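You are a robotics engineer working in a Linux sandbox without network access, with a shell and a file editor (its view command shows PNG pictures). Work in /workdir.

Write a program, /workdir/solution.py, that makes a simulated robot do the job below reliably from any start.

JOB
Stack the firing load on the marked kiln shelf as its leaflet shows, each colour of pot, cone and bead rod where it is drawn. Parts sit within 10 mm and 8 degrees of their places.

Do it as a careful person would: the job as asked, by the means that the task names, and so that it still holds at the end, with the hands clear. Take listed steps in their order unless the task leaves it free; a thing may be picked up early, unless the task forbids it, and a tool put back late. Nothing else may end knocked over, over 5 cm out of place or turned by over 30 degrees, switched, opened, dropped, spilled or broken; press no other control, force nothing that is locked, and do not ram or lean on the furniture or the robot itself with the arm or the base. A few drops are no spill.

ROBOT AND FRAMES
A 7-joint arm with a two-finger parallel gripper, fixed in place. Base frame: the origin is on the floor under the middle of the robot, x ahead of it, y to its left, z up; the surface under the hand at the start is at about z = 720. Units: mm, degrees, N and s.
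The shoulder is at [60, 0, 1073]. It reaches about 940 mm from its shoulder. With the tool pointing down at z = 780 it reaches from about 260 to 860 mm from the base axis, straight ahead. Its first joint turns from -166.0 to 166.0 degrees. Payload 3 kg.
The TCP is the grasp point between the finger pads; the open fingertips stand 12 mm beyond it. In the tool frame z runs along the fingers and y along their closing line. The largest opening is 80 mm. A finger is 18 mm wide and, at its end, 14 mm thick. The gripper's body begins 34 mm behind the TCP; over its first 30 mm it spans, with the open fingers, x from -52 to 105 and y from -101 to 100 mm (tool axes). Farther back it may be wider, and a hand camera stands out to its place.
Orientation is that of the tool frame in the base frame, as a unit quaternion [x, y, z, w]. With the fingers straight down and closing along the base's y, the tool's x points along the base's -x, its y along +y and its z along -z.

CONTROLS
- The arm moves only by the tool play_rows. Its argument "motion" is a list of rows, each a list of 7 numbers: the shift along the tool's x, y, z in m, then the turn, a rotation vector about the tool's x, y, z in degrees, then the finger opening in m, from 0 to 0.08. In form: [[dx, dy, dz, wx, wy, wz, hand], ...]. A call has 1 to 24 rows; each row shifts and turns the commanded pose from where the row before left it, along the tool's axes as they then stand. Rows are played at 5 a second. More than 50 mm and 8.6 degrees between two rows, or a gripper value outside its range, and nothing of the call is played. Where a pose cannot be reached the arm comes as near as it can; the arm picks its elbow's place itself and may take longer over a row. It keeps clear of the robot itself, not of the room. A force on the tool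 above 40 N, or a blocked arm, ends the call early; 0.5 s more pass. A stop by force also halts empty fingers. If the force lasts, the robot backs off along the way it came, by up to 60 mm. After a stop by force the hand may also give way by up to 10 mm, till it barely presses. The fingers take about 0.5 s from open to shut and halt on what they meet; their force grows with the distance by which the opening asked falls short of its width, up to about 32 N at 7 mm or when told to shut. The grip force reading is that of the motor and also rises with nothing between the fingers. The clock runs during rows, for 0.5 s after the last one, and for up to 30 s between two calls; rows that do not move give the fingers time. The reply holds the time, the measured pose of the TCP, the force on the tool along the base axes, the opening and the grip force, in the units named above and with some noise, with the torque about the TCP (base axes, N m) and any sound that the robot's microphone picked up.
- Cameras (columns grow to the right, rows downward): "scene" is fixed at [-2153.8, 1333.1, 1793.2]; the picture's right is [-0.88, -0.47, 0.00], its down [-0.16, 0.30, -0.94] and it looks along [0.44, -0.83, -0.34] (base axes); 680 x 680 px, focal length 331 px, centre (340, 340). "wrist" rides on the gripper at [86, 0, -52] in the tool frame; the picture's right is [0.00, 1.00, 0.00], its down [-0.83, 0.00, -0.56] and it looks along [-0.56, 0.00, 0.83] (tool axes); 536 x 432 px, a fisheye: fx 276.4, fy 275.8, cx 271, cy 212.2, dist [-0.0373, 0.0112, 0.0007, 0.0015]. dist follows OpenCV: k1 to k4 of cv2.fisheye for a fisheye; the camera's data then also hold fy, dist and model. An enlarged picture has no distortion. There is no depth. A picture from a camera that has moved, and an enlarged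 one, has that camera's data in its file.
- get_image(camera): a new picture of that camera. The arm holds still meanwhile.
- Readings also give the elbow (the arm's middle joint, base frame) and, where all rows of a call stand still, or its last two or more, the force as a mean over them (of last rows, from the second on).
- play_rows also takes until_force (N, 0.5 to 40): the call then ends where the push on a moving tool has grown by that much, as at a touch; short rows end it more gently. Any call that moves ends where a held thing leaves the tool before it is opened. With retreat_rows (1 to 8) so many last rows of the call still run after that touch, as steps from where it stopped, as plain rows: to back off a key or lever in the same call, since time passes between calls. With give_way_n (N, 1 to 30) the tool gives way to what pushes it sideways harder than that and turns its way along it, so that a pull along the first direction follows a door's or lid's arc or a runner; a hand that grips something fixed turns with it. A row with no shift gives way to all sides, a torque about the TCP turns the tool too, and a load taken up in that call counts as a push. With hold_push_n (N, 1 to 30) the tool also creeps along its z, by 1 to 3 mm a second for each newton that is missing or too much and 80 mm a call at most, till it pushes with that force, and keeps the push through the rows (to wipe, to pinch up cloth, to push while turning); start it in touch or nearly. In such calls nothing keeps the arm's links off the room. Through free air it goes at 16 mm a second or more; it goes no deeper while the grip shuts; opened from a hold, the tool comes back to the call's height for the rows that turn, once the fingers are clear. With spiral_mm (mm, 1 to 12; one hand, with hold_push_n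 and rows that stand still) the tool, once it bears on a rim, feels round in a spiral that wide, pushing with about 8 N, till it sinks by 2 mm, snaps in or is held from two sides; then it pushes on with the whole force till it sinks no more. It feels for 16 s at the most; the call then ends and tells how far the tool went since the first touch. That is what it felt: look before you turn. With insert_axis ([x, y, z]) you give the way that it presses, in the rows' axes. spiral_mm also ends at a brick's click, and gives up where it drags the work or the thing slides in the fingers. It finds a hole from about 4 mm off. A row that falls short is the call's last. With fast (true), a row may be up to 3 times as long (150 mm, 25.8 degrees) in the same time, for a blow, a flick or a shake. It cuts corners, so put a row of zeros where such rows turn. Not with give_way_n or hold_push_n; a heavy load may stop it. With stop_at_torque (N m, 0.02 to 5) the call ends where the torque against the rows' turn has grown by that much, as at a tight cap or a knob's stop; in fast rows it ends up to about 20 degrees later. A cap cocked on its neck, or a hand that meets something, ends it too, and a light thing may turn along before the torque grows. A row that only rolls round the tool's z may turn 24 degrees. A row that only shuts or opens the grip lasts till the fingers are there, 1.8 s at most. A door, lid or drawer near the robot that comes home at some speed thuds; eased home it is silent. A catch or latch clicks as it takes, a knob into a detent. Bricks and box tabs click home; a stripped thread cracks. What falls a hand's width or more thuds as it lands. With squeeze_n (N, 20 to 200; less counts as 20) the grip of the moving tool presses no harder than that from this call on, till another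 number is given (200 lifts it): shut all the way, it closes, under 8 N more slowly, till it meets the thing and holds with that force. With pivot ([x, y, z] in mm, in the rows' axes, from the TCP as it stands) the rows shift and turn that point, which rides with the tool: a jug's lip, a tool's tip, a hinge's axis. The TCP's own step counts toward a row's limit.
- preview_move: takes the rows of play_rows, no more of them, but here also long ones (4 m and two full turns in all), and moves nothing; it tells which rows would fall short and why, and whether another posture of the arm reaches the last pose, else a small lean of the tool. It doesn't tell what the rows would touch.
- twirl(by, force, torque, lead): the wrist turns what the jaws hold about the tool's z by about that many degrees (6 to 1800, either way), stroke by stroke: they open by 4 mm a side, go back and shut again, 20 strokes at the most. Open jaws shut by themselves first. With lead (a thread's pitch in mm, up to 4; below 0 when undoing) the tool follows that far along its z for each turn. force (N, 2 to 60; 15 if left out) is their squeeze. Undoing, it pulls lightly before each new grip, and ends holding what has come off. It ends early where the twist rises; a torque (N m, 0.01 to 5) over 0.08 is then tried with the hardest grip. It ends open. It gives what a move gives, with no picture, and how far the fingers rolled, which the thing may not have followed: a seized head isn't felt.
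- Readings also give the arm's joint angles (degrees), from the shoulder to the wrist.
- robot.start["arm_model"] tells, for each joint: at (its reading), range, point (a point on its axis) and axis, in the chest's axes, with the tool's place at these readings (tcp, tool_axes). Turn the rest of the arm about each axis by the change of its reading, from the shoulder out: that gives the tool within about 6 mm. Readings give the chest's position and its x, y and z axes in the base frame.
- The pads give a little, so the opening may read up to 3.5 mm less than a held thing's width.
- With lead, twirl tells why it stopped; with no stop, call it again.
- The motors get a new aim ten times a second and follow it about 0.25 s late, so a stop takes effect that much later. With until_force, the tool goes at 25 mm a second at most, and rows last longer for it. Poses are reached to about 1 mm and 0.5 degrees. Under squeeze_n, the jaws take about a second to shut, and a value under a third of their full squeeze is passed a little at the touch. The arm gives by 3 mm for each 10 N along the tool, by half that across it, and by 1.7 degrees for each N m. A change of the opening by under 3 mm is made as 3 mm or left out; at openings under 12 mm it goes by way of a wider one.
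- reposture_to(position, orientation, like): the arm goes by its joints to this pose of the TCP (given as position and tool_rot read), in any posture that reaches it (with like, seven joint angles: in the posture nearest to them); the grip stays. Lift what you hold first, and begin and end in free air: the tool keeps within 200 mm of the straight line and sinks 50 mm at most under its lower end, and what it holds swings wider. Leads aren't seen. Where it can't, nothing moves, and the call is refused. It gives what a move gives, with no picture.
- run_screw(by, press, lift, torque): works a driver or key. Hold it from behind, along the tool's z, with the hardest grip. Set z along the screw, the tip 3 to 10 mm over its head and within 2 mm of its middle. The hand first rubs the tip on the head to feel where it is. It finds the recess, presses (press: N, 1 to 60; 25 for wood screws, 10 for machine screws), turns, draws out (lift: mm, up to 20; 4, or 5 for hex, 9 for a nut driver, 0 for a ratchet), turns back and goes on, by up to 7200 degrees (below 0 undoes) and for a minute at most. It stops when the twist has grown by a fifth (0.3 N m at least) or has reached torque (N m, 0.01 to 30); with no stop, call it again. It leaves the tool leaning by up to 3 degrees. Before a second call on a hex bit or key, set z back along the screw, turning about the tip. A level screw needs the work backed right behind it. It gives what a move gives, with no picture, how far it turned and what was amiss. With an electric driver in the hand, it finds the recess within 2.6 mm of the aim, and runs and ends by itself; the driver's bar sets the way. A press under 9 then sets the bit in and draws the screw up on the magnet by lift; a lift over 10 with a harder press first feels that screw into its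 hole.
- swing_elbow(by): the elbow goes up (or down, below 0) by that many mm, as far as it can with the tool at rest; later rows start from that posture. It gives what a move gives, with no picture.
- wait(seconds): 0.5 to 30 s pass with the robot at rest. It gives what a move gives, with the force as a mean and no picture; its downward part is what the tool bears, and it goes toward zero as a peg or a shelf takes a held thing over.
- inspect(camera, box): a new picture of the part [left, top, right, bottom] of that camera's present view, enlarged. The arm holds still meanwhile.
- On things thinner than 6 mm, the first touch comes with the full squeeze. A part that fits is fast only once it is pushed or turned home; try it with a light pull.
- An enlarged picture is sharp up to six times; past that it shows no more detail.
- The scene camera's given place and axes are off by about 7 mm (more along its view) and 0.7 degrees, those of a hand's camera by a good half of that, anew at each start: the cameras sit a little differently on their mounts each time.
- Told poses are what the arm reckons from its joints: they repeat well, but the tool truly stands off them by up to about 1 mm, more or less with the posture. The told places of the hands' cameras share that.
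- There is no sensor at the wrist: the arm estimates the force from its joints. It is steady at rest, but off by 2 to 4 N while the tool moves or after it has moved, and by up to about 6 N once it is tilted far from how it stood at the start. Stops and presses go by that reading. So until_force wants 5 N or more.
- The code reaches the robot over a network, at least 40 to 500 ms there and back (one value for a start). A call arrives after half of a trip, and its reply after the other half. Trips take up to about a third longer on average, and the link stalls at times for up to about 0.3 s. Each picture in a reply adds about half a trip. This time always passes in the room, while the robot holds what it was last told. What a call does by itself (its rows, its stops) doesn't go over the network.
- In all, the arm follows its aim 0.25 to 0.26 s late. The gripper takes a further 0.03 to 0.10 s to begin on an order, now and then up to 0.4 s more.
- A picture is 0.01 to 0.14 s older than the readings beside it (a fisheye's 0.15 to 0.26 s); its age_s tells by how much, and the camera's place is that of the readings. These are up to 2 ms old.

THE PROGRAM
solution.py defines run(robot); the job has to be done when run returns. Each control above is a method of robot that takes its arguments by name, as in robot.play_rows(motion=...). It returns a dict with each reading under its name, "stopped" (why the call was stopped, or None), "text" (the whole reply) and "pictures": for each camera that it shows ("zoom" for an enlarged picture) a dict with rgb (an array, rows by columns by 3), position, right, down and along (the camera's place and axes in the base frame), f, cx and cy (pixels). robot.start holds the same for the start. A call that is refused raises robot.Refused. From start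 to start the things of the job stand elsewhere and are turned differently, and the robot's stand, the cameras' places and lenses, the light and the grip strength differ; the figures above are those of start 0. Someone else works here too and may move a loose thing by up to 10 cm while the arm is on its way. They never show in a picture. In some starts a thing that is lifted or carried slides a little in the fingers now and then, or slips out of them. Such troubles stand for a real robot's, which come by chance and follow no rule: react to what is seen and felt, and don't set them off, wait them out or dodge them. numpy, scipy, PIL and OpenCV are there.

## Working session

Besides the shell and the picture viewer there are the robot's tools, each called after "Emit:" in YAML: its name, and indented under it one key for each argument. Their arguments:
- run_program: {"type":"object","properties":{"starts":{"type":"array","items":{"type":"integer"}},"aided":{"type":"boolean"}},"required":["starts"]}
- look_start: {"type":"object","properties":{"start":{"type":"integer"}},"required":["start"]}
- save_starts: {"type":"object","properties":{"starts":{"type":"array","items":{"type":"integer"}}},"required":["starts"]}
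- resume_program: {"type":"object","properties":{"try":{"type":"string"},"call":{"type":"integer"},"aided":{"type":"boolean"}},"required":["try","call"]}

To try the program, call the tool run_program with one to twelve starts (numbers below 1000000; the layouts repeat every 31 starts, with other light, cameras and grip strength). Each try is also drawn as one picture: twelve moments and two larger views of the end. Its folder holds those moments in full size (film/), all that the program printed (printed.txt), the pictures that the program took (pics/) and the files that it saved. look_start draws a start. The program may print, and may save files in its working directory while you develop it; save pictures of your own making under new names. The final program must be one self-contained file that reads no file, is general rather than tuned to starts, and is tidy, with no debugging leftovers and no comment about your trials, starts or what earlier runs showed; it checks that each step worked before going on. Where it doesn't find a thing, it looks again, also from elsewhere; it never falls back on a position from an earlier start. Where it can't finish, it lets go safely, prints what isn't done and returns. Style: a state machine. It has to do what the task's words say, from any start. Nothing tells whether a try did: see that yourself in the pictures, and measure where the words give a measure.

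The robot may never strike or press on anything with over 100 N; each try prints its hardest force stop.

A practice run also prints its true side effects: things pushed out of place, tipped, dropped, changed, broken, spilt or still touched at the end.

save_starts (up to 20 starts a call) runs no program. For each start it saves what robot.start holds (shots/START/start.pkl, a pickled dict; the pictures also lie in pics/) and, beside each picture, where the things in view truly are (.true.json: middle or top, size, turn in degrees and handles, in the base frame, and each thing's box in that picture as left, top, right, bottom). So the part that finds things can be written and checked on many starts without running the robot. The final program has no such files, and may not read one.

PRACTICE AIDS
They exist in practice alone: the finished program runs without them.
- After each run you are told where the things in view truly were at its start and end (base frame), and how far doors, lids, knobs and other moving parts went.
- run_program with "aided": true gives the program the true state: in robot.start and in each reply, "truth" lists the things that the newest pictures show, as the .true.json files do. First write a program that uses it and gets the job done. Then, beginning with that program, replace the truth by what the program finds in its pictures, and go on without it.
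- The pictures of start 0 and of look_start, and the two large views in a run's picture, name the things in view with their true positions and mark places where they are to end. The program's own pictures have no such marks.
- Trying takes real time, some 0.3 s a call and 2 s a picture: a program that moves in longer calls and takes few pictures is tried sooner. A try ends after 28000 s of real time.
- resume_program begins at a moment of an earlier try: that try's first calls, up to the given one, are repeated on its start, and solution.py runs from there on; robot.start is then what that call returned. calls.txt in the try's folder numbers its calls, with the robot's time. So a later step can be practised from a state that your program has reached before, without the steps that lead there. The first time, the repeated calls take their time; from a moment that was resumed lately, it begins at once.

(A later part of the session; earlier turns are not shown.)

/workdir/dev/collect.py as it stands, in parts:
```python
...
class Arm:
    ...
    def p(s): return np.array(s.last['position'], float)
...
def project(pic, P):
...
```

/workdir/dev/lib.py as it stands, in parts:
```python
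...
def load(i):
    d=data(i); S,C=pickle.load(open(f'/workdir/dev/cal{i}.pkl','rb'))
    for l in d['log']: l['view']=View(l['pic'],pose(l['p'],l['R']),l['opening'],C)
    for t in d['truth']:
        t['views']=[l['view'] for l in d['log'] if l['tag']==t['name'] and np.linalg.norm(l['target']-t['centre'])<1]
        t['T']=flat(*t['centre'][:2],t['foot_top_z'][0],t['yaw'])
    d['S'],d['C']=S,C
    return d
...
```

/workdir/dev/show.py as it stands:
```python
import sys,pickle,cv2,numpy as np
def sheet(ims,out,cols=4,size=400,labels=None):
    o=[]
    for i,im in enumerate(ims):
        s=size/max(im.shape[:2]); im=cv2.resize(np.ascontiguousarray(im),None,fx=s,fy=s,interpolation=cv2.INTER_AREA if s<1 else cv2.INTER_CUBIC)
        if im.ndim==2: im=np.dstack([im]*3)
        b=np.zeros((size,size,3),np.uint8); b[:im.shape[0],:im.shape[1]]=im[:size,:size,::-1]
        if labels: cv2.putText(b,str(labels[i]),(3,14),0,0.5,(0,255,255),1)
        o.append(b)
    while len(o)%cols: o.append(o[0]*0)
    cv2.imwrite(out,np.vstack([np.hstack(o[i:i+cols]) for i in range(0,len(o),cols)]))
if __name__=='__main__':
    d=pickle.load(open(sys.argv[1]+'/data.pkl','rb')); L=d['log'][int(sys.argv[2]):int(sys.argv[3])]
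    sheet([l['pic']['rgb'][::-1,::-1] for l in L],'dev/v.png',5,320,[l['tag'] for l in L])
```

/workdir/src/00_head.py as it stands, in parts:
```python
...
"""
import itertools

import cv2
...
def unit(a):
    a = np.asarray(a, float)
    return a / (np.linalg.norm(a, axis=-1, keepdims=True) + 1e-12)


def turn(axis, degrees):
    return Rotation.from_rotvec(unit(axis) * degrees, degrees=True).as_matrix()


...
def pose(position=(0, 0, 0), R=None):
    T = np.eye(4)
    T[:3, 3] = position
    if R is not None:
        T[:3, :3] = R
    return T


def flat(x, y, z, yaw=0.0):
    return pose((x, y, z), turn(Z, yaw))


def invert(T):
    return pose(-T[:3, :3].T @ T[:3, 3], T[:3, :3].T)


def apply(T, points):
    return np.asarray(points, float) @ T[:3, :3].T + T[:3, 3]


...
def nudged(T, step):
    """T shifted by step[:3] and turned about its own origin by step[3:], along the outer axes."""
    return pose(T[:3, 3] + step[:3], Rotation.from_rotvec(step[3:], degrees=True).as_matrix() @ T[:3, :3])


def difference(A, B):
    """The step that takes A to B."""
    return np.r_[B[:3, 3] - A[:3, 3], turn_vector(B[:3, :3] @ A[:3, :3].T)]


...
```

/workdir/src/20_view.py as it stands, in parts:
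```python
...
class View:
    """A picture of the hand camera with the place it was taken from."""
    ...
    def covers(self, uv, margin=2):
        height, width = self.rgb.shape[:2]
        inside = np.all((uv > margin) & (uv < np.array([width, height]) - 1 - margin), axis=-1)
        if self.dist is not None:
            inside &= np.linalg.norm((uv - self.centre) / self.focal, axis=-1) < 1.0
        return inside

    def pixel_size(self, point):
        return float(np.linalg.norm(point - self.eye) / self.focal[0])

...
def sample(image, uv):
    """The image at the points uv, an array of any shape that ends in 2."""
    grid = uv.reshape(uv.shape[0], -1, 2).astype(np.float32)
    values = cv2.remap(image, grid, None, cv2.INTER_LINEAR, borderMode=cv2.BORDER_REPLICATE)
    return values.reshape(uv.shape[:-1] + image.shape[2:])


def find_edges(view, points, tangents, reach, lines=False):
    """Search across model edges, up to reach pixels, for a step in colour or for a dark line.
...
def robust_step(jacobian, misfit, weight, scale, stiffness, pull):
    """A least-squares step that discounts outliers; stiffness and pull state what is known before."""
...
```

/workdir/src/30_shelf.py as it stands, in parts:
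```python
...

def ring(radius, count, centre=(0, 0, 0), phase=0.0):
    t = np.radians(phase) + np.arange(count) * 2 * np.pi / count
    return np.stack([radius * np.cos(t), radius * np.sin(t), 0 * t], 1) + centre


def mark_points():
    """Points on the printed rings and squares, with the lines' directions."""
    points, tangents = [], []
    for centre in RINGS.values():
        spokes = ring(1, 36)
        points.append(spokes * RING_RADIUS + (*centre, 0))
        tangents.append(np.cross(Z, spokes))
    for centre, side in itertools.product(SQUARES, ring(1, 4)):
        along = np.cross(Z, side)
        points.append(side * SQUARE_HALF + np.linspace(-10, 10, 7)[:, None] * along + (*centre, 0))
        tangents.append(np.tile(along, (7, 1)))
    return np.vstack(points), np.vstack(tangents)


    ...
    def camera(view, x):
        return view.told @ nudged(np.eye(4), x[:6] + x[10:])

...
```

View /workdir/dev/v.png

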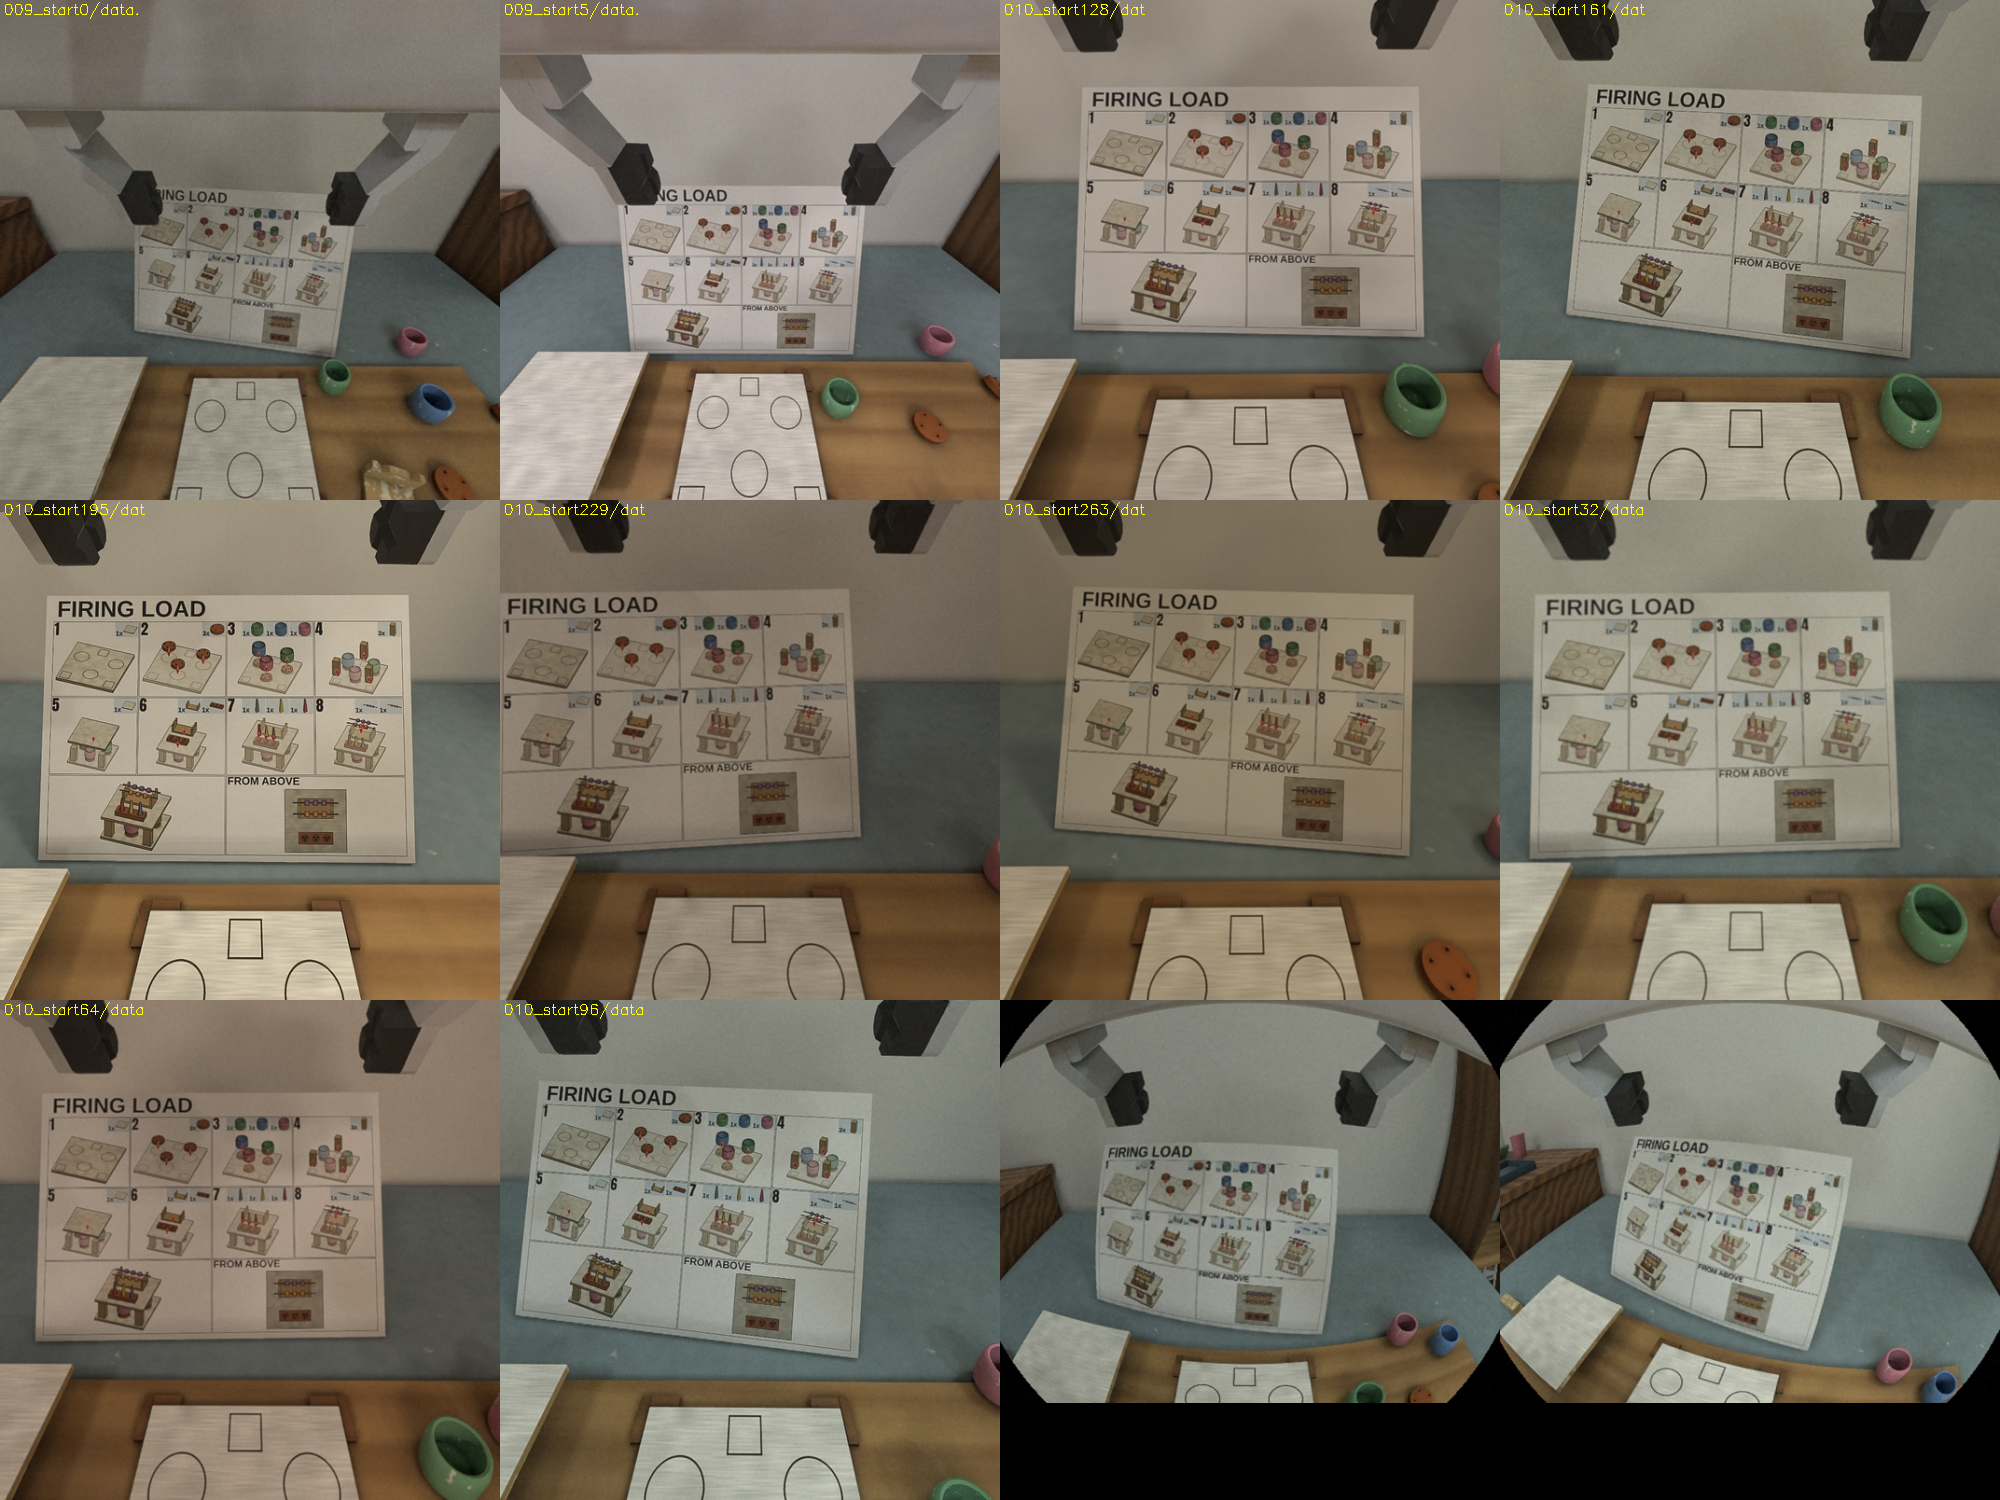

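```bash
cd /workdir/dev; cat io_.py; cat > v1.py <<'E'
from lib import *
from scipy.optimize import least_squares
for i in range(10):
    d=load(i)
    for t in d['truth']:
        if 'leaf' in t['name'] or ('board' in t['name'] and i>7): print(i,t['name'],apply(invert(d['S']),t['centre']),t['size'],t['yaw']-d['yaw'],t['tilt'],t['foot_top_z'])
E
python3 v1.py
```

```text
import json,cv2,numpy as np
def load(path):
    d=json.load(open(path+'.json'))
    d={k:(np.array(v,float) if isinstance(v,list) else v) for k,v in d.items()}
    d['rgb']=cv2.imread(path+'.png')[:,:,::-1].copy(); return d
5 firing load leaflet [-83.34 246.36 114.39] [420.0, 193.0, 265.0] 4.0 0 [720.0, 985.0]
6 firing load leaflet [-15.19 263.95 114.38] [420.0, 193.0, 265.0] -5.0 0 [720.0, 985.0]
7 firing load leaflet [-36.86 245.04 114.8 ] [420.0, 193.0, 265.0] 2.0 0 [720.0, 985.0]
9 kiln board [ -0.54 -44.48   6.24] [800.0, 330.0, 50.0] 0.0 0 [720.0, 770.0]
9 firing load leaflet [-71.38 269.99 114.24] [420.0, 193.0, 265.0] -7.0 0 [720.0, 985.0]
9 tile parts board [ 349.56  191.21 -233.76] [300.0, 300.0, 10.0] 0.0 0 [500.0, 510.0]
```

```bash
cd /workdir/dev; cat > v1.py <<'E'
from lib import *
from scipy.optimize import least_squares
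import io_
d=load(0); C=d['C']
vs={k:View(io_.load(f'../runs/004_start0/pics/{k:03d}_zoom'),None,80,C) for k in range(3,12)}
# corners picked in the zooms: (picture, pixel, sheet point)
def L(x): return pose((x[0],x[1],720),turn(Z,x[2])@turn(X,90-x[3]))
def res(x):
    W,H=420,x[4]; T=L(x)
    obs=[(3,(139,137),(W/2,0)),(5,(1448-1072,282),(-W/2,0)),(9,(29,1301-1072),(W/2,H))]
    r=[vs[k].project(apply(T,(*p,0)))-uv for k,uv,p in obs]
    return np.concatenate(r)
s=least_squares(res,[750,-100,-97,25,297]); print(s.x,s.fun)
T=L(s.x); print(apply(invert(d['S']),T[:3,3]))
n=4
xs,ys=np.meshgrid(np.arange(-215*n,215*n)/n,np.arange(302*n,-5*n,-1)/n)
P=apply(T,np.stack([xs,ys,0*xs],-1)); out=np.zeros(xs.shape+(3,)); W=np.zeros(xs.shape)
for v in vs.values():
    uv=v.project(P); w=np.maximum(268-np.abs(uv-268).max(-1),0); m=w>W
    out[m]=sample(v.rgb,uv)[m]; W[m]=w[m]
out=np.clip(out*1.7,0,255).astype(np.uint8)
cv2.imwrite('leaflet.png',out[:,:,::-1]); pickle.dump(T,open('leaf0.pkl','wb'))
g=out.astype(float).mean(2)
def dips(p,f):
    q=cv2.GaussianBlur(p[None],(0,0),6)[0]-p
    return [round(f(i),1) for i in range(1,len(p)-1) if q[i]>10 and q[i]>=q[i-1] and q[i]>q[i+1]]
for y0,y1 in((10,80),(100,170),(185,255)): print(y0,dips(np.median(g[(302-y1)*n:(302-y0)*n],0),lambda i:i/n-215))
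print(dips(np.median(g[:,20*n:410*n],1),lambda i:302-i/n))
E
python3 v1.py
```

```text
[ 760.27 -105.38  -98.99   29.36  303.64] [ 5.79 -1.85 -6.43 -4.21 -0.   -0.  ]
[-34.58 174.52 -18.09]
10 [-213.5, -203.5, -118.5, -117.0, -94.2, -90.8, -87.2, -86.5, -83.2, -1.5, 0.0, 66.5, 84.0, 118.5, 135.8, 202.8, 212.2]
100 [-212.8, -202.8, -177.0, -176.5, -102.8, -101.2, -60.0, -45.8, -1.2, 0.2, 40.5, 44.2, 52.8, 56.8, 100.2, 101.8, 143.2, 154.0, 158.2, 201.8, 212.0]
185 [-212.0, -202.0, -102.2, -100.8, -1.0, 0.2, 39.5, 40.2, 44.2, 44.8, 70.0, 100.2, 101.8, 141.8, 145.8, 153.2, 154.0, 158.5, 159.5, 160.5, 161.0, 162.2, 201.5, 211.0]
[273.2, 186.2, 185.0, 97.8, 96.5, 8.5, 0.8]
```

View /workdir/dev/leaflet.png

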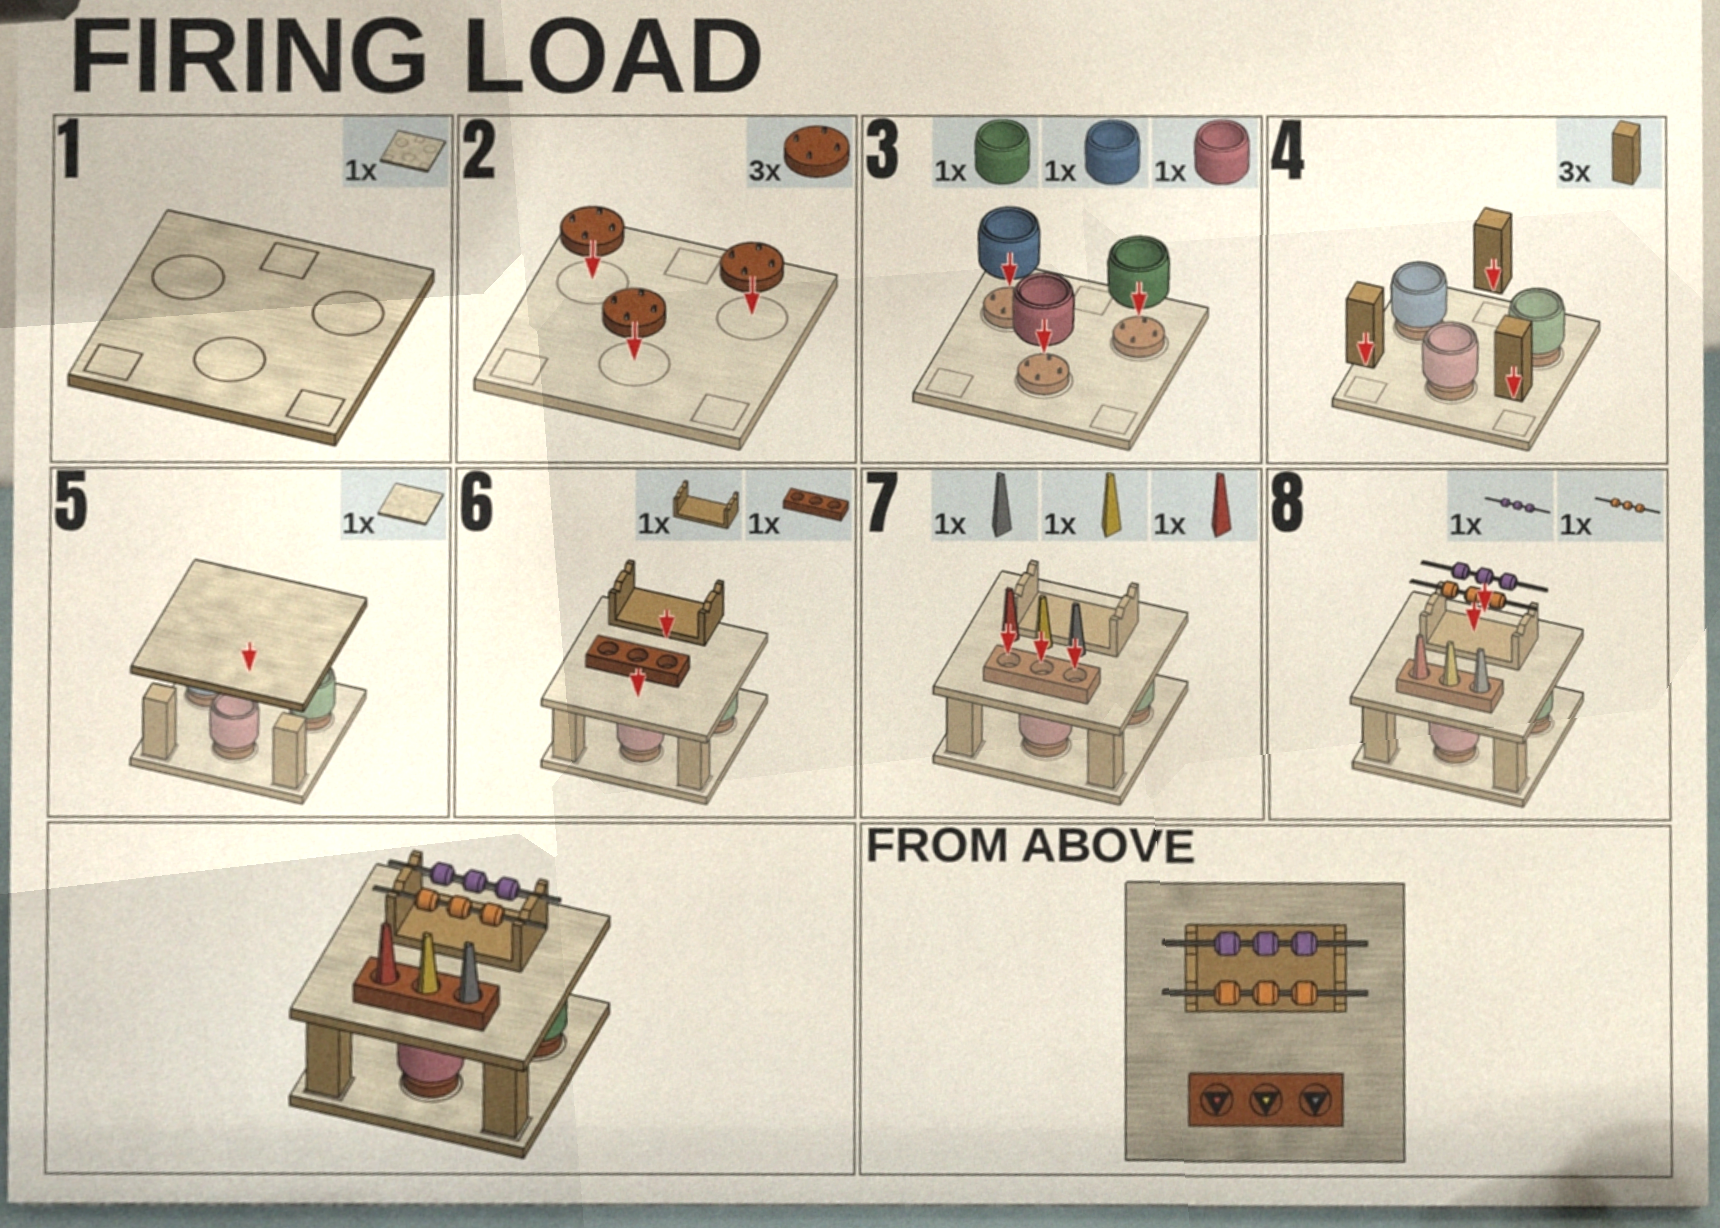

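```bash
cd /workdir
cat > src/10_shapes.py <<'E'
# ---------------------------------------------------------------------------------- shapes

def ring(radius, count, centre=(0, 0, 0), phase=0.0):
    t = np.radians(phase) + np.arange(count) * 2 * np.pi / count
    return np.stack([radius * np.cos(t), radius * np.sin(t), 0 * t], 1) + centre


class Solid:
    """A convex body: its faces' planes, points along its edges and points all over its skin."""

    def __init__(self, corners, spacing=3.0):
        self.corners = np.array(corners, float)
        hull = ConvexHull(self.corners)
        self.planes = np.unique(hull.equations.round(4), axis=0)
        self.triangles = self.corners[hull.simplices]
        self.spacing = spacing
        edges = []
        for i, j in ((i, j) for i, row in enumerate(hull.neighbors) for j in row if j > i):
            one, other = hull.equations[[i, j], :3]
            if one @ other < 0.9999:
                a, b = self.corners[np.intersect1d(hull.simplices[i], hull.simplices[j])]
                count = max(1, round(np.linalg.norm(b - a) / spacing))
                edges += [(a + (b - a) * (k + 0.5) / count, unit(b - a), one, other) for k in range(count)]
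        self.edges = np.array(edges)

    def gap(self, points):
        """About how far outside the points lie; negative inside."""
        return (points @ self.planes[:, :3].T + self.planes[:, 3]).max(-1)

    def hides(self, points, eye, grown=0.0):
        """Which points have this body between them and the eye."""
        start = points @ self.planes[:, :3].T + self.planes[:, 3] - grown
        rate = (eye - points) @ self.planes[:, :3].T
        crossing = -start / np.where(np.abs(rate) < 1e-9, 1e-9, rate)
        enter = np.where(rate < -1e-9, crossing, 0).max(1)
        leave = np.where(rate >= -1e-9, crossing, 1).min(1)
        return np.maximum(enter, 0) < np.minimum(leave, 1)

    def skin(self):
        points = []
        for a, b, c in self.triangles:
            n = int(np.linalg.norm([b - a, c - a, c - b], axis=1).max() / self.spacing) + 1
            i, j = np.tril_indices(n + 1)
            points.append(a + np.outer(n - i, b - a) / n + np.outer(j, c - a) / n)
        points = np.vstack(points)
        return points[np.unique((points / self.spacing).round(), axis=0, return_index=True)[1]]


def box(xs, ys, zs, spacing=3.0):
    return Solid(list(itertools.product(xs, ys, zs)), spacing)


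def lathe(profile, count=32, phase=0.0, place=np.eye(4), spacing=3.0):
    """A body turned about z from (radius, height) pairs."""
    return Solid(apply(place, np.vstack([ring(r, count, (0, 0, z), phase) for r, z in profile])), spacing)


def rim(radius, centre):
    """The edge of a round hole in a level face."""
    spokes = ring(1, int(2 * radius))
    return np.stack([spokes * radius + centre, np.cross(Z, spokes), 0 * spokes + Z, -spokes], 1)


class Shape:
    """A thing made of convex bodies. Its origin is the middle of its foot.

    The first so many bodies are painted in the thing's colour; the others are metal."""

    def __init__(self, solids, rims=(), painted=None):
        self.solids, self.painted = solids, solids[:painted]
        self.corners = np.vstack([s.corners for s in solids])
        self.middle = (self.corners.min(0) + self.corners.max(0)) / 2
        self.radius = np.linalg.norm(self.corners - self.middle, axis=1).max()
        self.edges = np.vstack([s.edges[self._outside(s.edges[:, 0], s)] for s in solids] + list(rims))
        self.skin = np.vstack([s.skin() for s in solids])

    def _outside(self, points, own):
        gaps = [s.gap(points) for s in self.solids if s is not own]
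        return np.min(gaps + [np.ones(len(points))], 0) > 0.05

    def outline(self, eye):
        """The edges that show from the eye: their points and directions, in the thing's frame."""
        points, tangents, one, other = self.edges.swapaxes(0, 1)
        sight = unit(eye - points)
        a, b = (sight * one).sum(1), (sight * other).sum(1)
        sharp = (one * other).sum(1) < 0.7
        shows = ((a > 0) != (b > 0)) | (sharp & (np.minimum(a, b) > 0.12))
        points, tangents = points[shows], tangents[shows]
        free = ~self.hides(points, eye, -0.3)
        return points[free], tangents[free]

    def hides(self, points, eye, grown):
        sight = unit(eye - points)
        near = np.linalg.norm(np.cross(self.middle - points, sight), axis=1) < self.radius + grown + 1
        hidden = np.zeros(len(points), bool)
        if near.any():
            hidden[near] = np.any([s.hides(points[near], eye, grown) for s in self.solids], 0)
        return hidden


def rack_solids():
    teeth = (((-28, 34), (-16, 34), (-22.5, 42), (-28, 42)), ((-16, 34), (16, 34), (9.5, 42), (-9.5, 42)),
             ((28, 34), (16, 34), (22.5, 42), (28, 42)))
    solids = [box((-52, 52), (-28, 28), (0, 8))]
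    for xs in ((-52, -45), (45, 52)):
        solids.append(box(xs, (-28, 28), (8, 34)))
        solids += [Solid([(x, y, z) for x in xs for y, z in tooth]) for tooth in teeth]
    return solids


def rod_solids():
    bead = ((4.5, -8.2), (7.3, -4.8), (7.3, 4.8), (4.5, 8.2))
    beads = [lathe(bead, 16, place=pose((x, 0, 7.3), turn(Y, 90))) for x in (-25, 0, 25)]
    return beads + [lathe(((1.8, -66), (1.8, 66)), 8, place=pose((0, 0, 7.3), turn(Y, 90)))]


def hand_solids(opening):
    """The fingers and the body of the hand, in the tool frame."""
    finger = [(x, y, 12) for x in (-9, 9) for y in (0, 14)] + [(x, y, -34) for x in (-11, 11) for y in (0, 27)]
    return [Solid((np.array(finger) + (0, opening / 2, 0)) * (1, side, 1), 50) for side in (-1, 1)] + HAND_BODY


HAND_BODY = [box((-32, 32), (-102, 106), (-126, -34), 50), box((-53, 105), (-40, 40), (-107, -34), 50),
             box((-48, 48), (-92, 48), (-260, -107), 50)]

RINGS = {"left": (-54.0, 30.0), "right": (54.0, 30.0), "front": (0.0, -40.0)}
SQUARES = ((0.0, 68.5), (68.5, -68.5), (-68.5, -68.5))
RING_RADIUS, SQUARE_HALF = 22.5, 14.5

STILT = Shape([lathe(((20, 0), (20, 10)))]
              + [lathe(((1.5, 10), (1.5, 12.5), (0.6, 15)), 6, place=pose(at)) for at in ring(13.5, 4)], painted=1)
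POT = Shape([lathe(((20, 0), (23.5, 8), (23.5, 30), (20.7, 38)))], [rim(18.5, (0, 0, 38))])
POST = Shape([box((-12.5, 12.5), (-12.5, 12.5), (0, 70))])
SHELF = Shape([box((-90, 90), (-90, 90), (0, 9), 5)])
HOLDER = Shape([box((-50, 50), (-17, 17), (0, 16))], [rim(10.25, (x, 0, 16)) for x in (-32, 0, 32)])
RACK = Shape(rack_solids())
CONE = Shape([lathe(((9.24, 0), (3.4, 58)), 3, -90, spacing=1.5)])
ROD = Shape(rod_solids(), painted=3)


E
python3 - <<'E'
s=open('/workdir/src/30_shelf.py').read()
a=s.index('def ring('); b=s.index('def mark_points')
open('/workdir/src/30_shelf.py','w').write(s[:a]+s[b:]+'\n')
s=open('/workdir/src/00_head.py').read()
s=s.replace("import itertools\n","import functools\nimport itertools\n")
open('/workdir/src/00_head.py','w').write(s)
s=open('/workdir/src/10_shapes.py').read()
s=s.replace('''def hand_solids(opening):
    """The fingers and the body of the hand, in the tool frame."""''','''@functools.cache
def hand_solids(opening):
    """The fingers and the body of the hand, in the tool frame."""''')
open('/workdir/src/10_shapes.py','w').write(s)
E
cat > src/25_fit.py <<'E'
def unhidden(points, view, others):
    """Which points neither the hand nor one of the other things, given as (shape, pose), hides."""
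    hidden = np.zeros(len(points), bool)
    into_tool = invert(view.tool)
    for solid in hand_solids(round(view.opening))[:3]:
        hidden |= solid.hides(apply(into_tool, points), apply(into_tool, view.eye), 0.5)
    for shape, T in others:
        hidden |= shape.hides(apply(invert(T), points), apply(invert(T), view.eye), 0.2)
    return ~hidden & view.covers(view.project(points))


def fit(shape, start, views, others=(), spread=(8, 8, 8, 12, 12, 12), reach=6.0, axes=np.eye(3)):
    """Move a shape till its edges lie on those in the views.

    spread tells how far it may be off, along and about the given axes, and reach how far to search
    at first. Returns the pose and the share of its outline that the pictures bear out."""
    spread = np.r_[spread, [0.25] * 2 * len(views)]
    stiffness, state = np.diag(spread ** -2.0), np.zeros(len(spread))
    about_middle, back = start @ pose(shape.middle), pose(-shape.middle)

    def placed(x):
        return nudged(about_middle, np.r_[axes @ x[:3], axes @ x[3:6]]) @ back

    finest = max(0.7, 1.5 * min(view.pixel_size(start[:3, 3]) for view in views))
    outlines, support = {}, 0.0
    for k, span in enumerate(np.r_[reach, np.geomspace(reach, finest, 6), finest]):
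        T = placed(state)
        moves = np.array([placed(state + 0.02 * e) for e in np.eye(len(state))[:6]])
        jacobians, misfits, weights = [], [], []
        for i, view in enumerate(views):
            if k % 3 == 0:
                points, tangents = shape.outline(apply(invert(T), view.eye))
                shows = unhidden(apply(T, points), view, others)
                outlines[i] = points[shows], tangents[shows]
            points, tangents = outlines[i]
            if len(points) < 3:
                continue
            mm, own = view.pixel_size(T[:3, 3]), slice(6 + 2 * i, 8 + 2 * i)
            aside = view.camera[:3, :2] @ state[own]
            uv, across, found, weight = find_edges(view, apply(T, points) + aside, tangents @ T[:3, :3].T, span / mm)
            moved = view.project(points @ moves[:, :3, :3].swapaxes(1, 2) + moves[:, None, :3, 3] + aside)
            jacobian = np.zeros((len(points), len(state)))
            jacobian[:, :6] = ((moved - uv) * across).sum(2).T * mm / 0.02
            jacobian[:, own] = across
            jacobians.append(jacobian)
            misfits.append(found * mm)
            weights.append(weight)
        if sum(map(len, misfits)) < 12:
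            return start, 0.0
        misfit, weight = np.concatenate(misfits), np.concatenate(weights)
        state += robust_step(np.vstack(jacobians), misfit, weight / 2, span / 3, stiffness, -state)
        support = np.mean(np.exp(-0.5 * (misfit / (0.5 * finest)) ** 2) * np.minimum(weight / 0.2, 1))
    return placed(state), float(support)


E
cat >> dev/lib.py <<'E'
def shape_of(n):
    for k,s in (('stilt',STILT),('pot',POT),('post',POST),('shelf',SHELF),('holder',HOLDER),('rack',RACK),('cone',CONE),('rod',ROD)):
        if k in n: return s
def true_pose(t):
    s=shape_of(t['name']); c=np.array(t['centre'],float)
    if t['tilt']<=1:
        T=flat(*c[:2],t['foot_top_z'][0],t['yaw'])
        return T@pose((0,2.31,0)) if s is CONE else T
def draw(view,shape,T,others=(),im=None,k=1,col=(0,255,0)):
    if im is None: im=cv2.resize(np.clip(view.rgb*1.3,0,255).astype(np.uint8),None,fx=k,fy=k,interpolation=cv2.INTER_CUBIC)
    p,_=shape.outline(apply(invert(T),view.eye)); p=apply(T,p); p=p[unhidden(p,view,others)]
    for u,v in (view.project(p)+.5)*k-.5: cv2.circle(im,(int(round(u*8)),int(round(v*8))),8,col,-1,cv2.LINE_AA,3)
    return im
E
cd dev; cat > t_fit.py <<'E'
from lib import *
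import collections
rng=np.random.default_rng(0); st=collections.defaultdict(list); ims=[];lab=[]; t0=time.time(); n=0
for i in range(10):
    d=load(i); things=[t for t in d['truth'] if shape_of(t['name']) and true_pose(t) is not None]
    for t in things:
        if not t['views']: continue
        s=shape_of(t['name']); T=true_pose(t); others=[(shape_of(o['name']),true_pose(o)) for o in things if o is not t]
        T0=nudged(T,rng.normal(0,1,6)*[2,2,2,2,2,3]); n+=1
        F,q=fit(s,T0,t['views'],others)
        e=difference(T,F); e[:3]=T[:3,:3].T@e[:3]; k=t['name'].split()[-1]
        if s is POT: e[5]=0
        st[k].append(np.r_[e,q])
        if i==2 and k not in lab: ims.append(draw(t['views'][0],s,F,others)); lab.append(k)
        if np.abs(e[:3]).max()>2.5 or np.abs(e[3:]).max()>3: print(i,t['name'],e,q)
print((time.time()-t0)/n)
for k,v in st.items(): v=np.array(v); print(k,len(v),np.median(v,0),v.std(0),v[:,6].min().round(2))
sheet(ims,'v.png',4,500,lab)
E
python3 t_fit.py
```

```text
0 little blue pot [0.09 0.63 4.07 0.35 1.73 0.  ] 0.5161774635323495
0 little green pot [-0.25  1.46  3.64  1.99  1.26  0.  ] 0.5267426049264524
0 red witness cone [-0.22  0.39 -0.04 -0.09 -0.41  3.25] 0.764865686985659
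0 grey witness cone [ 0.01  0.7   0.98 -0.35 -0.27 -8.21] 0.8306140600744153
0 purple bead rod [ -0.38   3.82   0.47  -0.62 -23.54  -0.08] 0.5527969072364913
1 little pink pot [ 1.55  0.    2.78 -0.44  1.5   0.  ] 0.43775814556063725
1 little green pot [-1.14  0.63  3.75 -0.96  1.72  0.  ] 0.41472164835202924
1 tall kiln post [-0.57  0.29 -1.98  0.15 -0.04 -3.17] 0.6950045094879438
1 tall kiln post [-0.1   0.66 -1.67  0.08 -0.08 -4.79] 0.6367687740360314
1 yellow witness cone [ 1.3   0.33  2.77 -0.09 -0.43 -2.18] 0.8203712498064887
1 grey witness cone [ 0.75  1.33  1.32  0.02 -0.6  -8.46] 0.8155985590986935
2 little pink pot [ 1.11 -0.05  4.41 -2.61  0.26  0.  ] 0.40791728903223495
2 little blue pot [ 0.84 -3.66  0.9   2.65  3.52  0.  ] 0.5042134384558733
2 little green pot [-0.97 -0.9   4.46  0.07  1.62  0.  ] 0.40209897946373935
2 red witness cone [-1.55  1.08  0.98  0.49 -0.22  6.33] 0.7569071576590415
2 yellow witness cone [ -1.97  -0.39   4.26   0.66  -2.18 -10.14] 0.5802128935176452
2 grey witness cone [-1.79 -0.04  3.16  0.46  0.5   6.32] 0.776347805029809
3 little blue pot [ 1.78 -0.83  3.27 -0.34  1.87  0.  ] 0.4944366617781911
3 little green pot [-0.8   1.92  4.08  0.37  2.06  0.  ] 0.5203309308594521
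3 tall kiln post [ 0.59 -0.59 -0.93 -0.06 -0.06  4.58] 0.6870019927579452
3 tall kiln post [ 0.2   1.33 -1.34  0.22 -0.05  3.43] 0.7185378940354589
3 tall kiln post [-0.67 -1.28 -1.58 -5.98  5.58  0.38] 0.44620546837541775
3 yellow witness cone [-0.28 -1.64  2.53 -0.08 -0.03 -1.1 ] 0.8351146161226741
4 little green pot [ 1.18  1.99  3.59 -2.92 -1.41  0.  ] 0.4537544951611885
4 tall kiln post [ 1.18  0.19 -1.12  0.06 -0.05 -3.73] 0.7116127010886936
4 red witness cone [ 0.44 -1.19  0.04  0.23 -0.13  3.29] 0.8030344743318105
4 orange bead rod [ 0.22 -1.81 -0.16 -7.05  7.49 -0.27] 0.5840986518658962
5 little pink pot [ 0.37 -0.07  4.42  1.8   0.16  0.  ] 0.4858809244690747
5 little blue pot [ 1.06 -0.8   3.27  0.39  2.44  0.  ] 0.4530005858260332
5 tall kiln post [-1.28  0.36 -2.63  0.32 -0.18 -1.17] 0.5823951005532514
5 red witness cone [ 0.42  0.21  0.34  0.21 -0.2   3.5 ] 0.7605073135060106
5 yellow witness cone [0.25 0.12 2.61 0.2  0.01 2.1 ] 0.8268366277271139
5 grey witness cone [-0.34  0.11  1.33  0.75  0.22  5.86] 0.7960039169602415
5 orange bead rod [  0.64   2.62   0.01  -0.43 -15.88  -0.3 ] 0.552135573179319
6 little pink pot [ 1.69 -1.07  3.71 -3.06  0.3   0.  ] 0.37605404356803873
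6 little blue pot [ 3.3  -0.5   0.69  1.74  2.36  0.  ] 0.54474758436514
6 yellow witness cone [-0.96 -0.53  2.52 -0.16 -0.23 -3.79] 0.808587949591536
6 grey witness cone [-1.12 -1.01  5.17  0.3   0.08  0.94] 0.8587433216973165
6 orange bead rod [-0.17 -0.93 -0.81 -4.61  1.68 -0.15] 0.5674240132429147
6 purple bead rod [-1.04  0.54 -0.81  2.27 -4.8   0.05] 0.5633526354387635
7 little pink pot [ 1.58 -0.78  3.97 -1.91  0.28  0.  ] 0.42406022945726557
7 little green pot [ 2.52 -0.91  3.9  -3.4   0.92  0.  ] 0.4687798189780541
7 tall kiln post [-1.8   1.06 -2.56 -0.06 -0.07  2.88] 0.7577859485259515
7 tall kiln post [ 0.79  1.66 -2.6   0.28  0.15 -0.83] 0.7945095664890963
7 tall kiln post [ 0.27  1.96 -2.88 -0.08 -0.15  1.86] 0.7580297237090489
7 grey witness cone [0.02 0.01 2.49 0.53 0.83 7.56] 0.7718270922284459
7 orange bead rod [ 0.76  0.34 -0.34 -7.61  6.78 -0.34] 0.5781734341581513
8 little pink pot [-0.7  -1.55  4.91 -1.07  1.    0.  ] 0.4714112445399117
8 little blue pot [ 0.16 -4.76  2.05  3.28  4.45  0.  ] 0.5500476933122861
8 little green pot [-1.19  1.85  4.2   1.72  1.78  0.  ] 0.49865776107139204
8 tall kiln post [ 0.05 -0.94 -4.84 -0.08  0.09 -0.36] 0.653048694945566
8 red witness cone [-1.88  0.62  0.48  0.95  0.14 14.71] 0.7876341545655109
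8 yellow witness cone [-0.74 -0.49  3.01 -0.12 -0.09 -1.92] 0.8560581532672379
8 grey witness cone [-0.49 -0.81  3.07 -0.05 -0.08 -0.11] 0.8866566044291528
8 orange bead rod [-0.76  0.57  0.    6.21 -6.99 -0.2 ] 0.6006056230897973
9 little pink pot [-0.65  0.81  4.41  2.17  2.21  0.  ] 0.4850329166906802
9 little green pot [ 0.93 -0.8   4.46  1.24  2.05  0.  ] 0.5052699373339292
9 tall kiln post [ 0.61 -0.42 -1.6  -0.02 -0.04 -3.16] 0.7489538989789368
9 red witness cone [ 1.01 -0.9   1.06 -0.28 -0.28 -3.73] 0.7879364567216478
9 purple bead rod [ 0.1  -0.22 -0.58  1.96 -3.73 -0.27] 0.5861704626858676
0.0658654072513319
stilt 23 [ 0.29  0.31 -0.27  0.06 -0.8  -0.13  0.87] [0.68 0.64 0.4  0.29 0.21 0.31 0.02] 0.84
pot 26 [ 0.55 -0.46  3.67  0.38  1.72  0.    0.5 ] [1.2  1.5  1.55 1.84 1.2  0.   0.05] 0.38
post 27 [ 0.27  0.24 -1.77  0.07 -0.06  0.26  0.74] [0.94 0.96 0.74 1.19 1.08 2.19 0.11] 0.45
shelf 10 [-0.32 -0.53  0.51 -0.24 -0.11 -0.01  0.95] [0.79 0.65 0.33 0.09 0.13 0.11 0.06] 0.81
holder 6 [ 0.3   0.51  0.03  0.08 -0.29 -0.09  0.96] [0.68 0.63 0.23 0.17 0.13 0.31 0.01] 0.93
cone 30 [-0.15  0.06  1.37  0.09 -0.13  0.77  0.81] [0.93 0.8  1.35 0.3  0.47 4.95 0.06] 0.58
rack 10 [ 0.22 -0.27  0.28  0.09 -0.05 -0.13  0.79] [0.63 0.7  0.42 0.45 0.18 0.23 0.07] 0.6
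rod 14 [-0.07  0.56 -0.1  -0.04 -1.82 -0.27  0.58] [0.53 1.33 0.4  3.55 7.86 0.16 0.02] 0.54
```

View /workdir/dev/v.png

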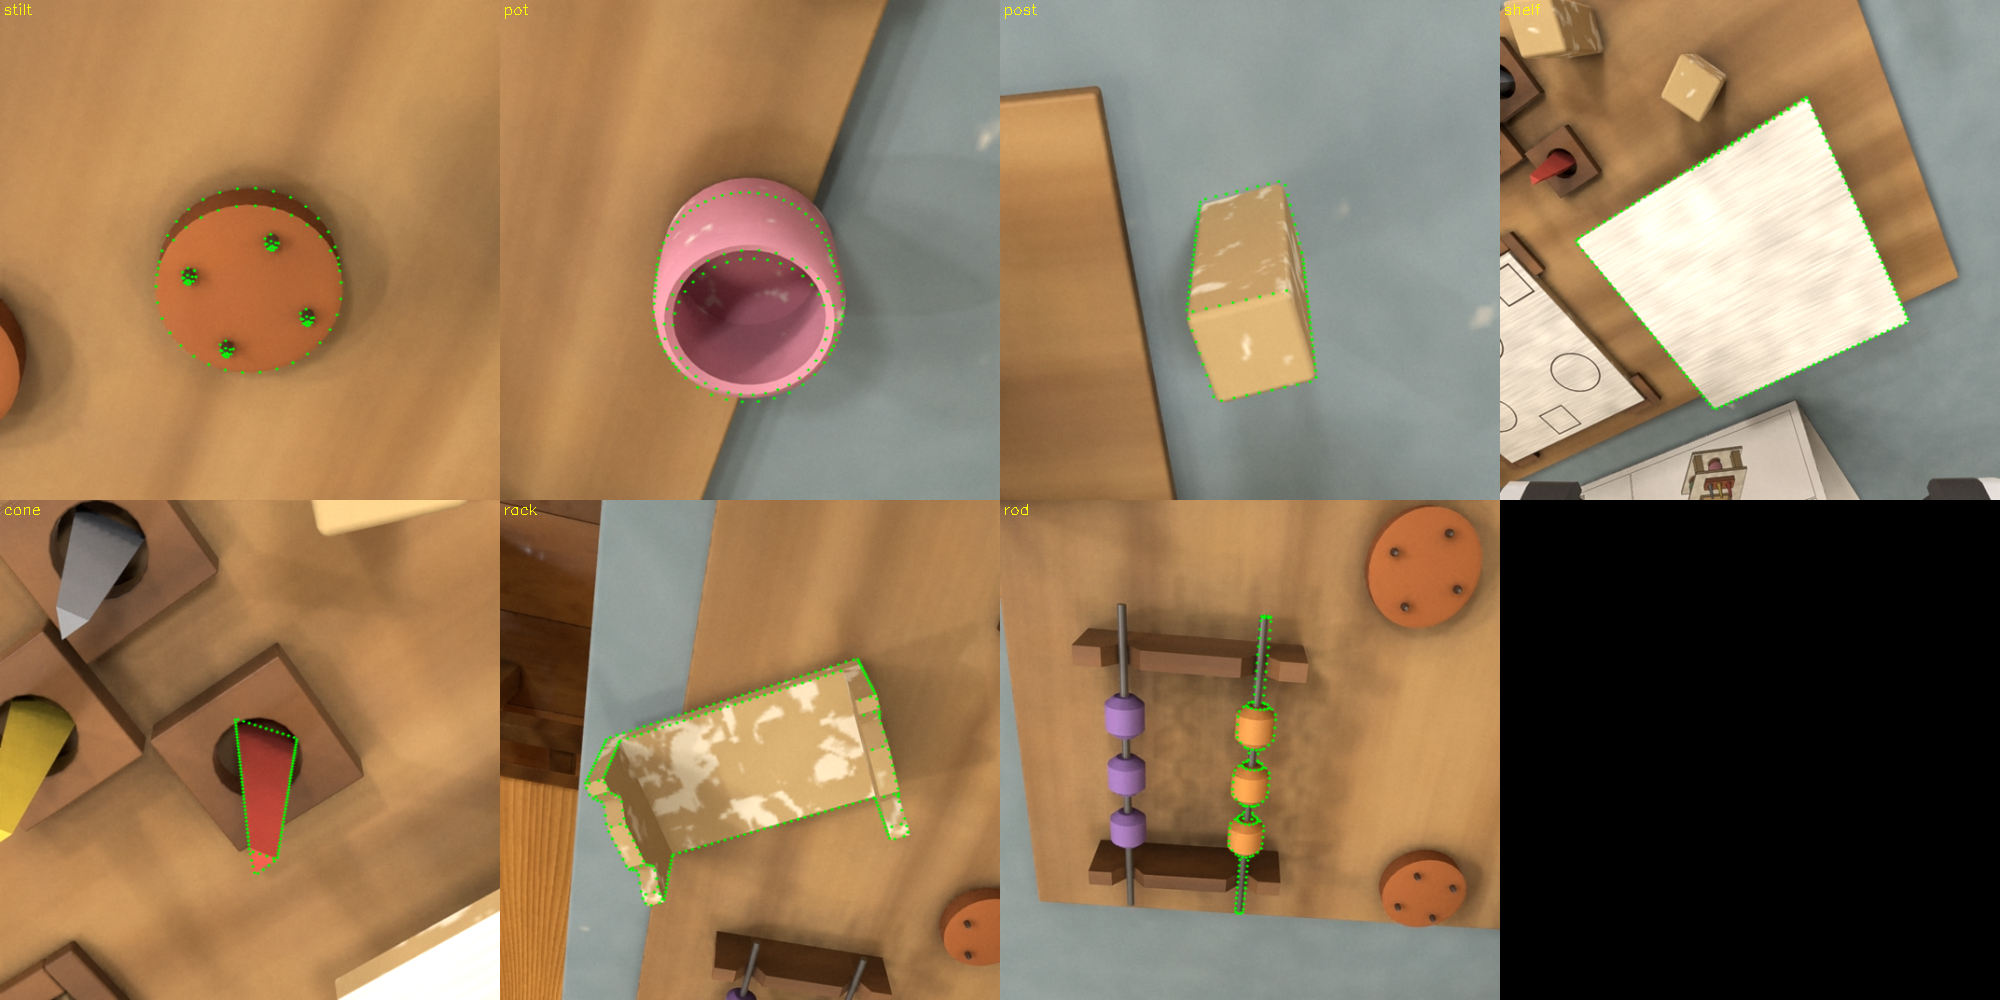

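```bash
cd /workdir/dev; cat > t_dims.py <<'E'
from lib import *
D=[load(i) for i in (0,2,4,6,8,9)]
def chamf(h,H,c): return Shape([Solid([(sx*(h-c*(k!=0)),sy*(h-c*(k!=1)),H/2+sz*(H/2-c*(k!=2))) for sx in(-1,1) for sy in(-1,1) for sz in(-1,1) for k in range(3)])])
def rod(p):
    bead=((p[0],-p[1]),(p[2],-p[3]),(p[2],p[3]),(p[0],p[1]))
    return Shape([lathe(bead,16,place=pose((x,0,7.3),turn(Y,90))) for x in (-p[4],0,p[4])]+[lathe(((p[5],-66),(p[5],66)),8,place=pose((0,0,7.3),turn(Y,90)))],painted=3)
M={'pot':(lambda p:Shape([lathe(((p[0],0),(p[1],p[2]),(p[3],p[4]),(p[5],38)))],[rim(p[6],(0,0,38))]),[21.5,23.5,4,23.5,28,21,18.5]),
 'stilt':(lambda p:Shape([lathe(((20,0),(20,p[0])))]+[lathe(((p[1],p[0]),(p[1],p[2]),(0.6,15)),6,place=pose(at)) for at in ring(p[3],4)],painted=1),[10,1.5,12.5,13.5]),
 'rod':(rod,[4.5,8.2,7.3,4.8,25,1.8]),
 'cone':(lambda p:Shape([lathe(((p[0],0),(p[1],58)),3,-90,spacing=1.5)]),[9.24,3.4]),
 'post':(lambda p:chamf(12.5,70,abs(p[0])+.01),[1.0]),
 'holder':(lambda p:Shape([box((-50,50),(-17,17),(0,16))],[rim(p[0],(x,0,16)) for x in (-p[1],0,p[1])]),[10.25,32])}
for k in sys.argv[1:]:
    mk,p=M[k]; p=np.array(p,float)
    cs=[[t,true_pose(t)] for d in D for t in d['truth'] if t['name'].endswith(k) and t['views'] and true_pose(t) is not None][::(1 if k=='holder' else 2)]
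    def ev(p):
        s=mk(p); return np.mean([fit(s,T,t['views'],spread=(1.5,1.5,.4,.2 if k!='rod' else .01,.2,1),reach=1.5)[1] for t,T in cs])
    b=ev(p)
    for st in (1,.5,.25):
        for rep in range(2):
            ch=False
            for j in range(len(p)):
                for sg in (1,-1):
                    q=p.copy(); q[j]+=sg*st
                    try: e=ev(q)
                    except Exception: continue
                    if e>b: b,p,ch=e,q,True; break
            if not ch: break
    print(k,p,b,flush=True)
E
export OMP_NUM_THREADS=1; (python3 t_dims.py pot cone post holder & python3 t_dims.py stilt rod; wait)
```

```text
stilt [10.   1.5 11.5 13.5] 0.8721471984566531
pot [20.   23.75  3.25 24.25 29.   20.75 18.5 ] 0.7970095505622449
rod [ 3.75  8.2   7.55  5.05 25.    1.05] 0.861955690812302
cone [9.74 3.65] 0.9253201542221549
post [1.25] 0.9387409626454841
holder [10.25 32.  ] 0.955620565473329
```

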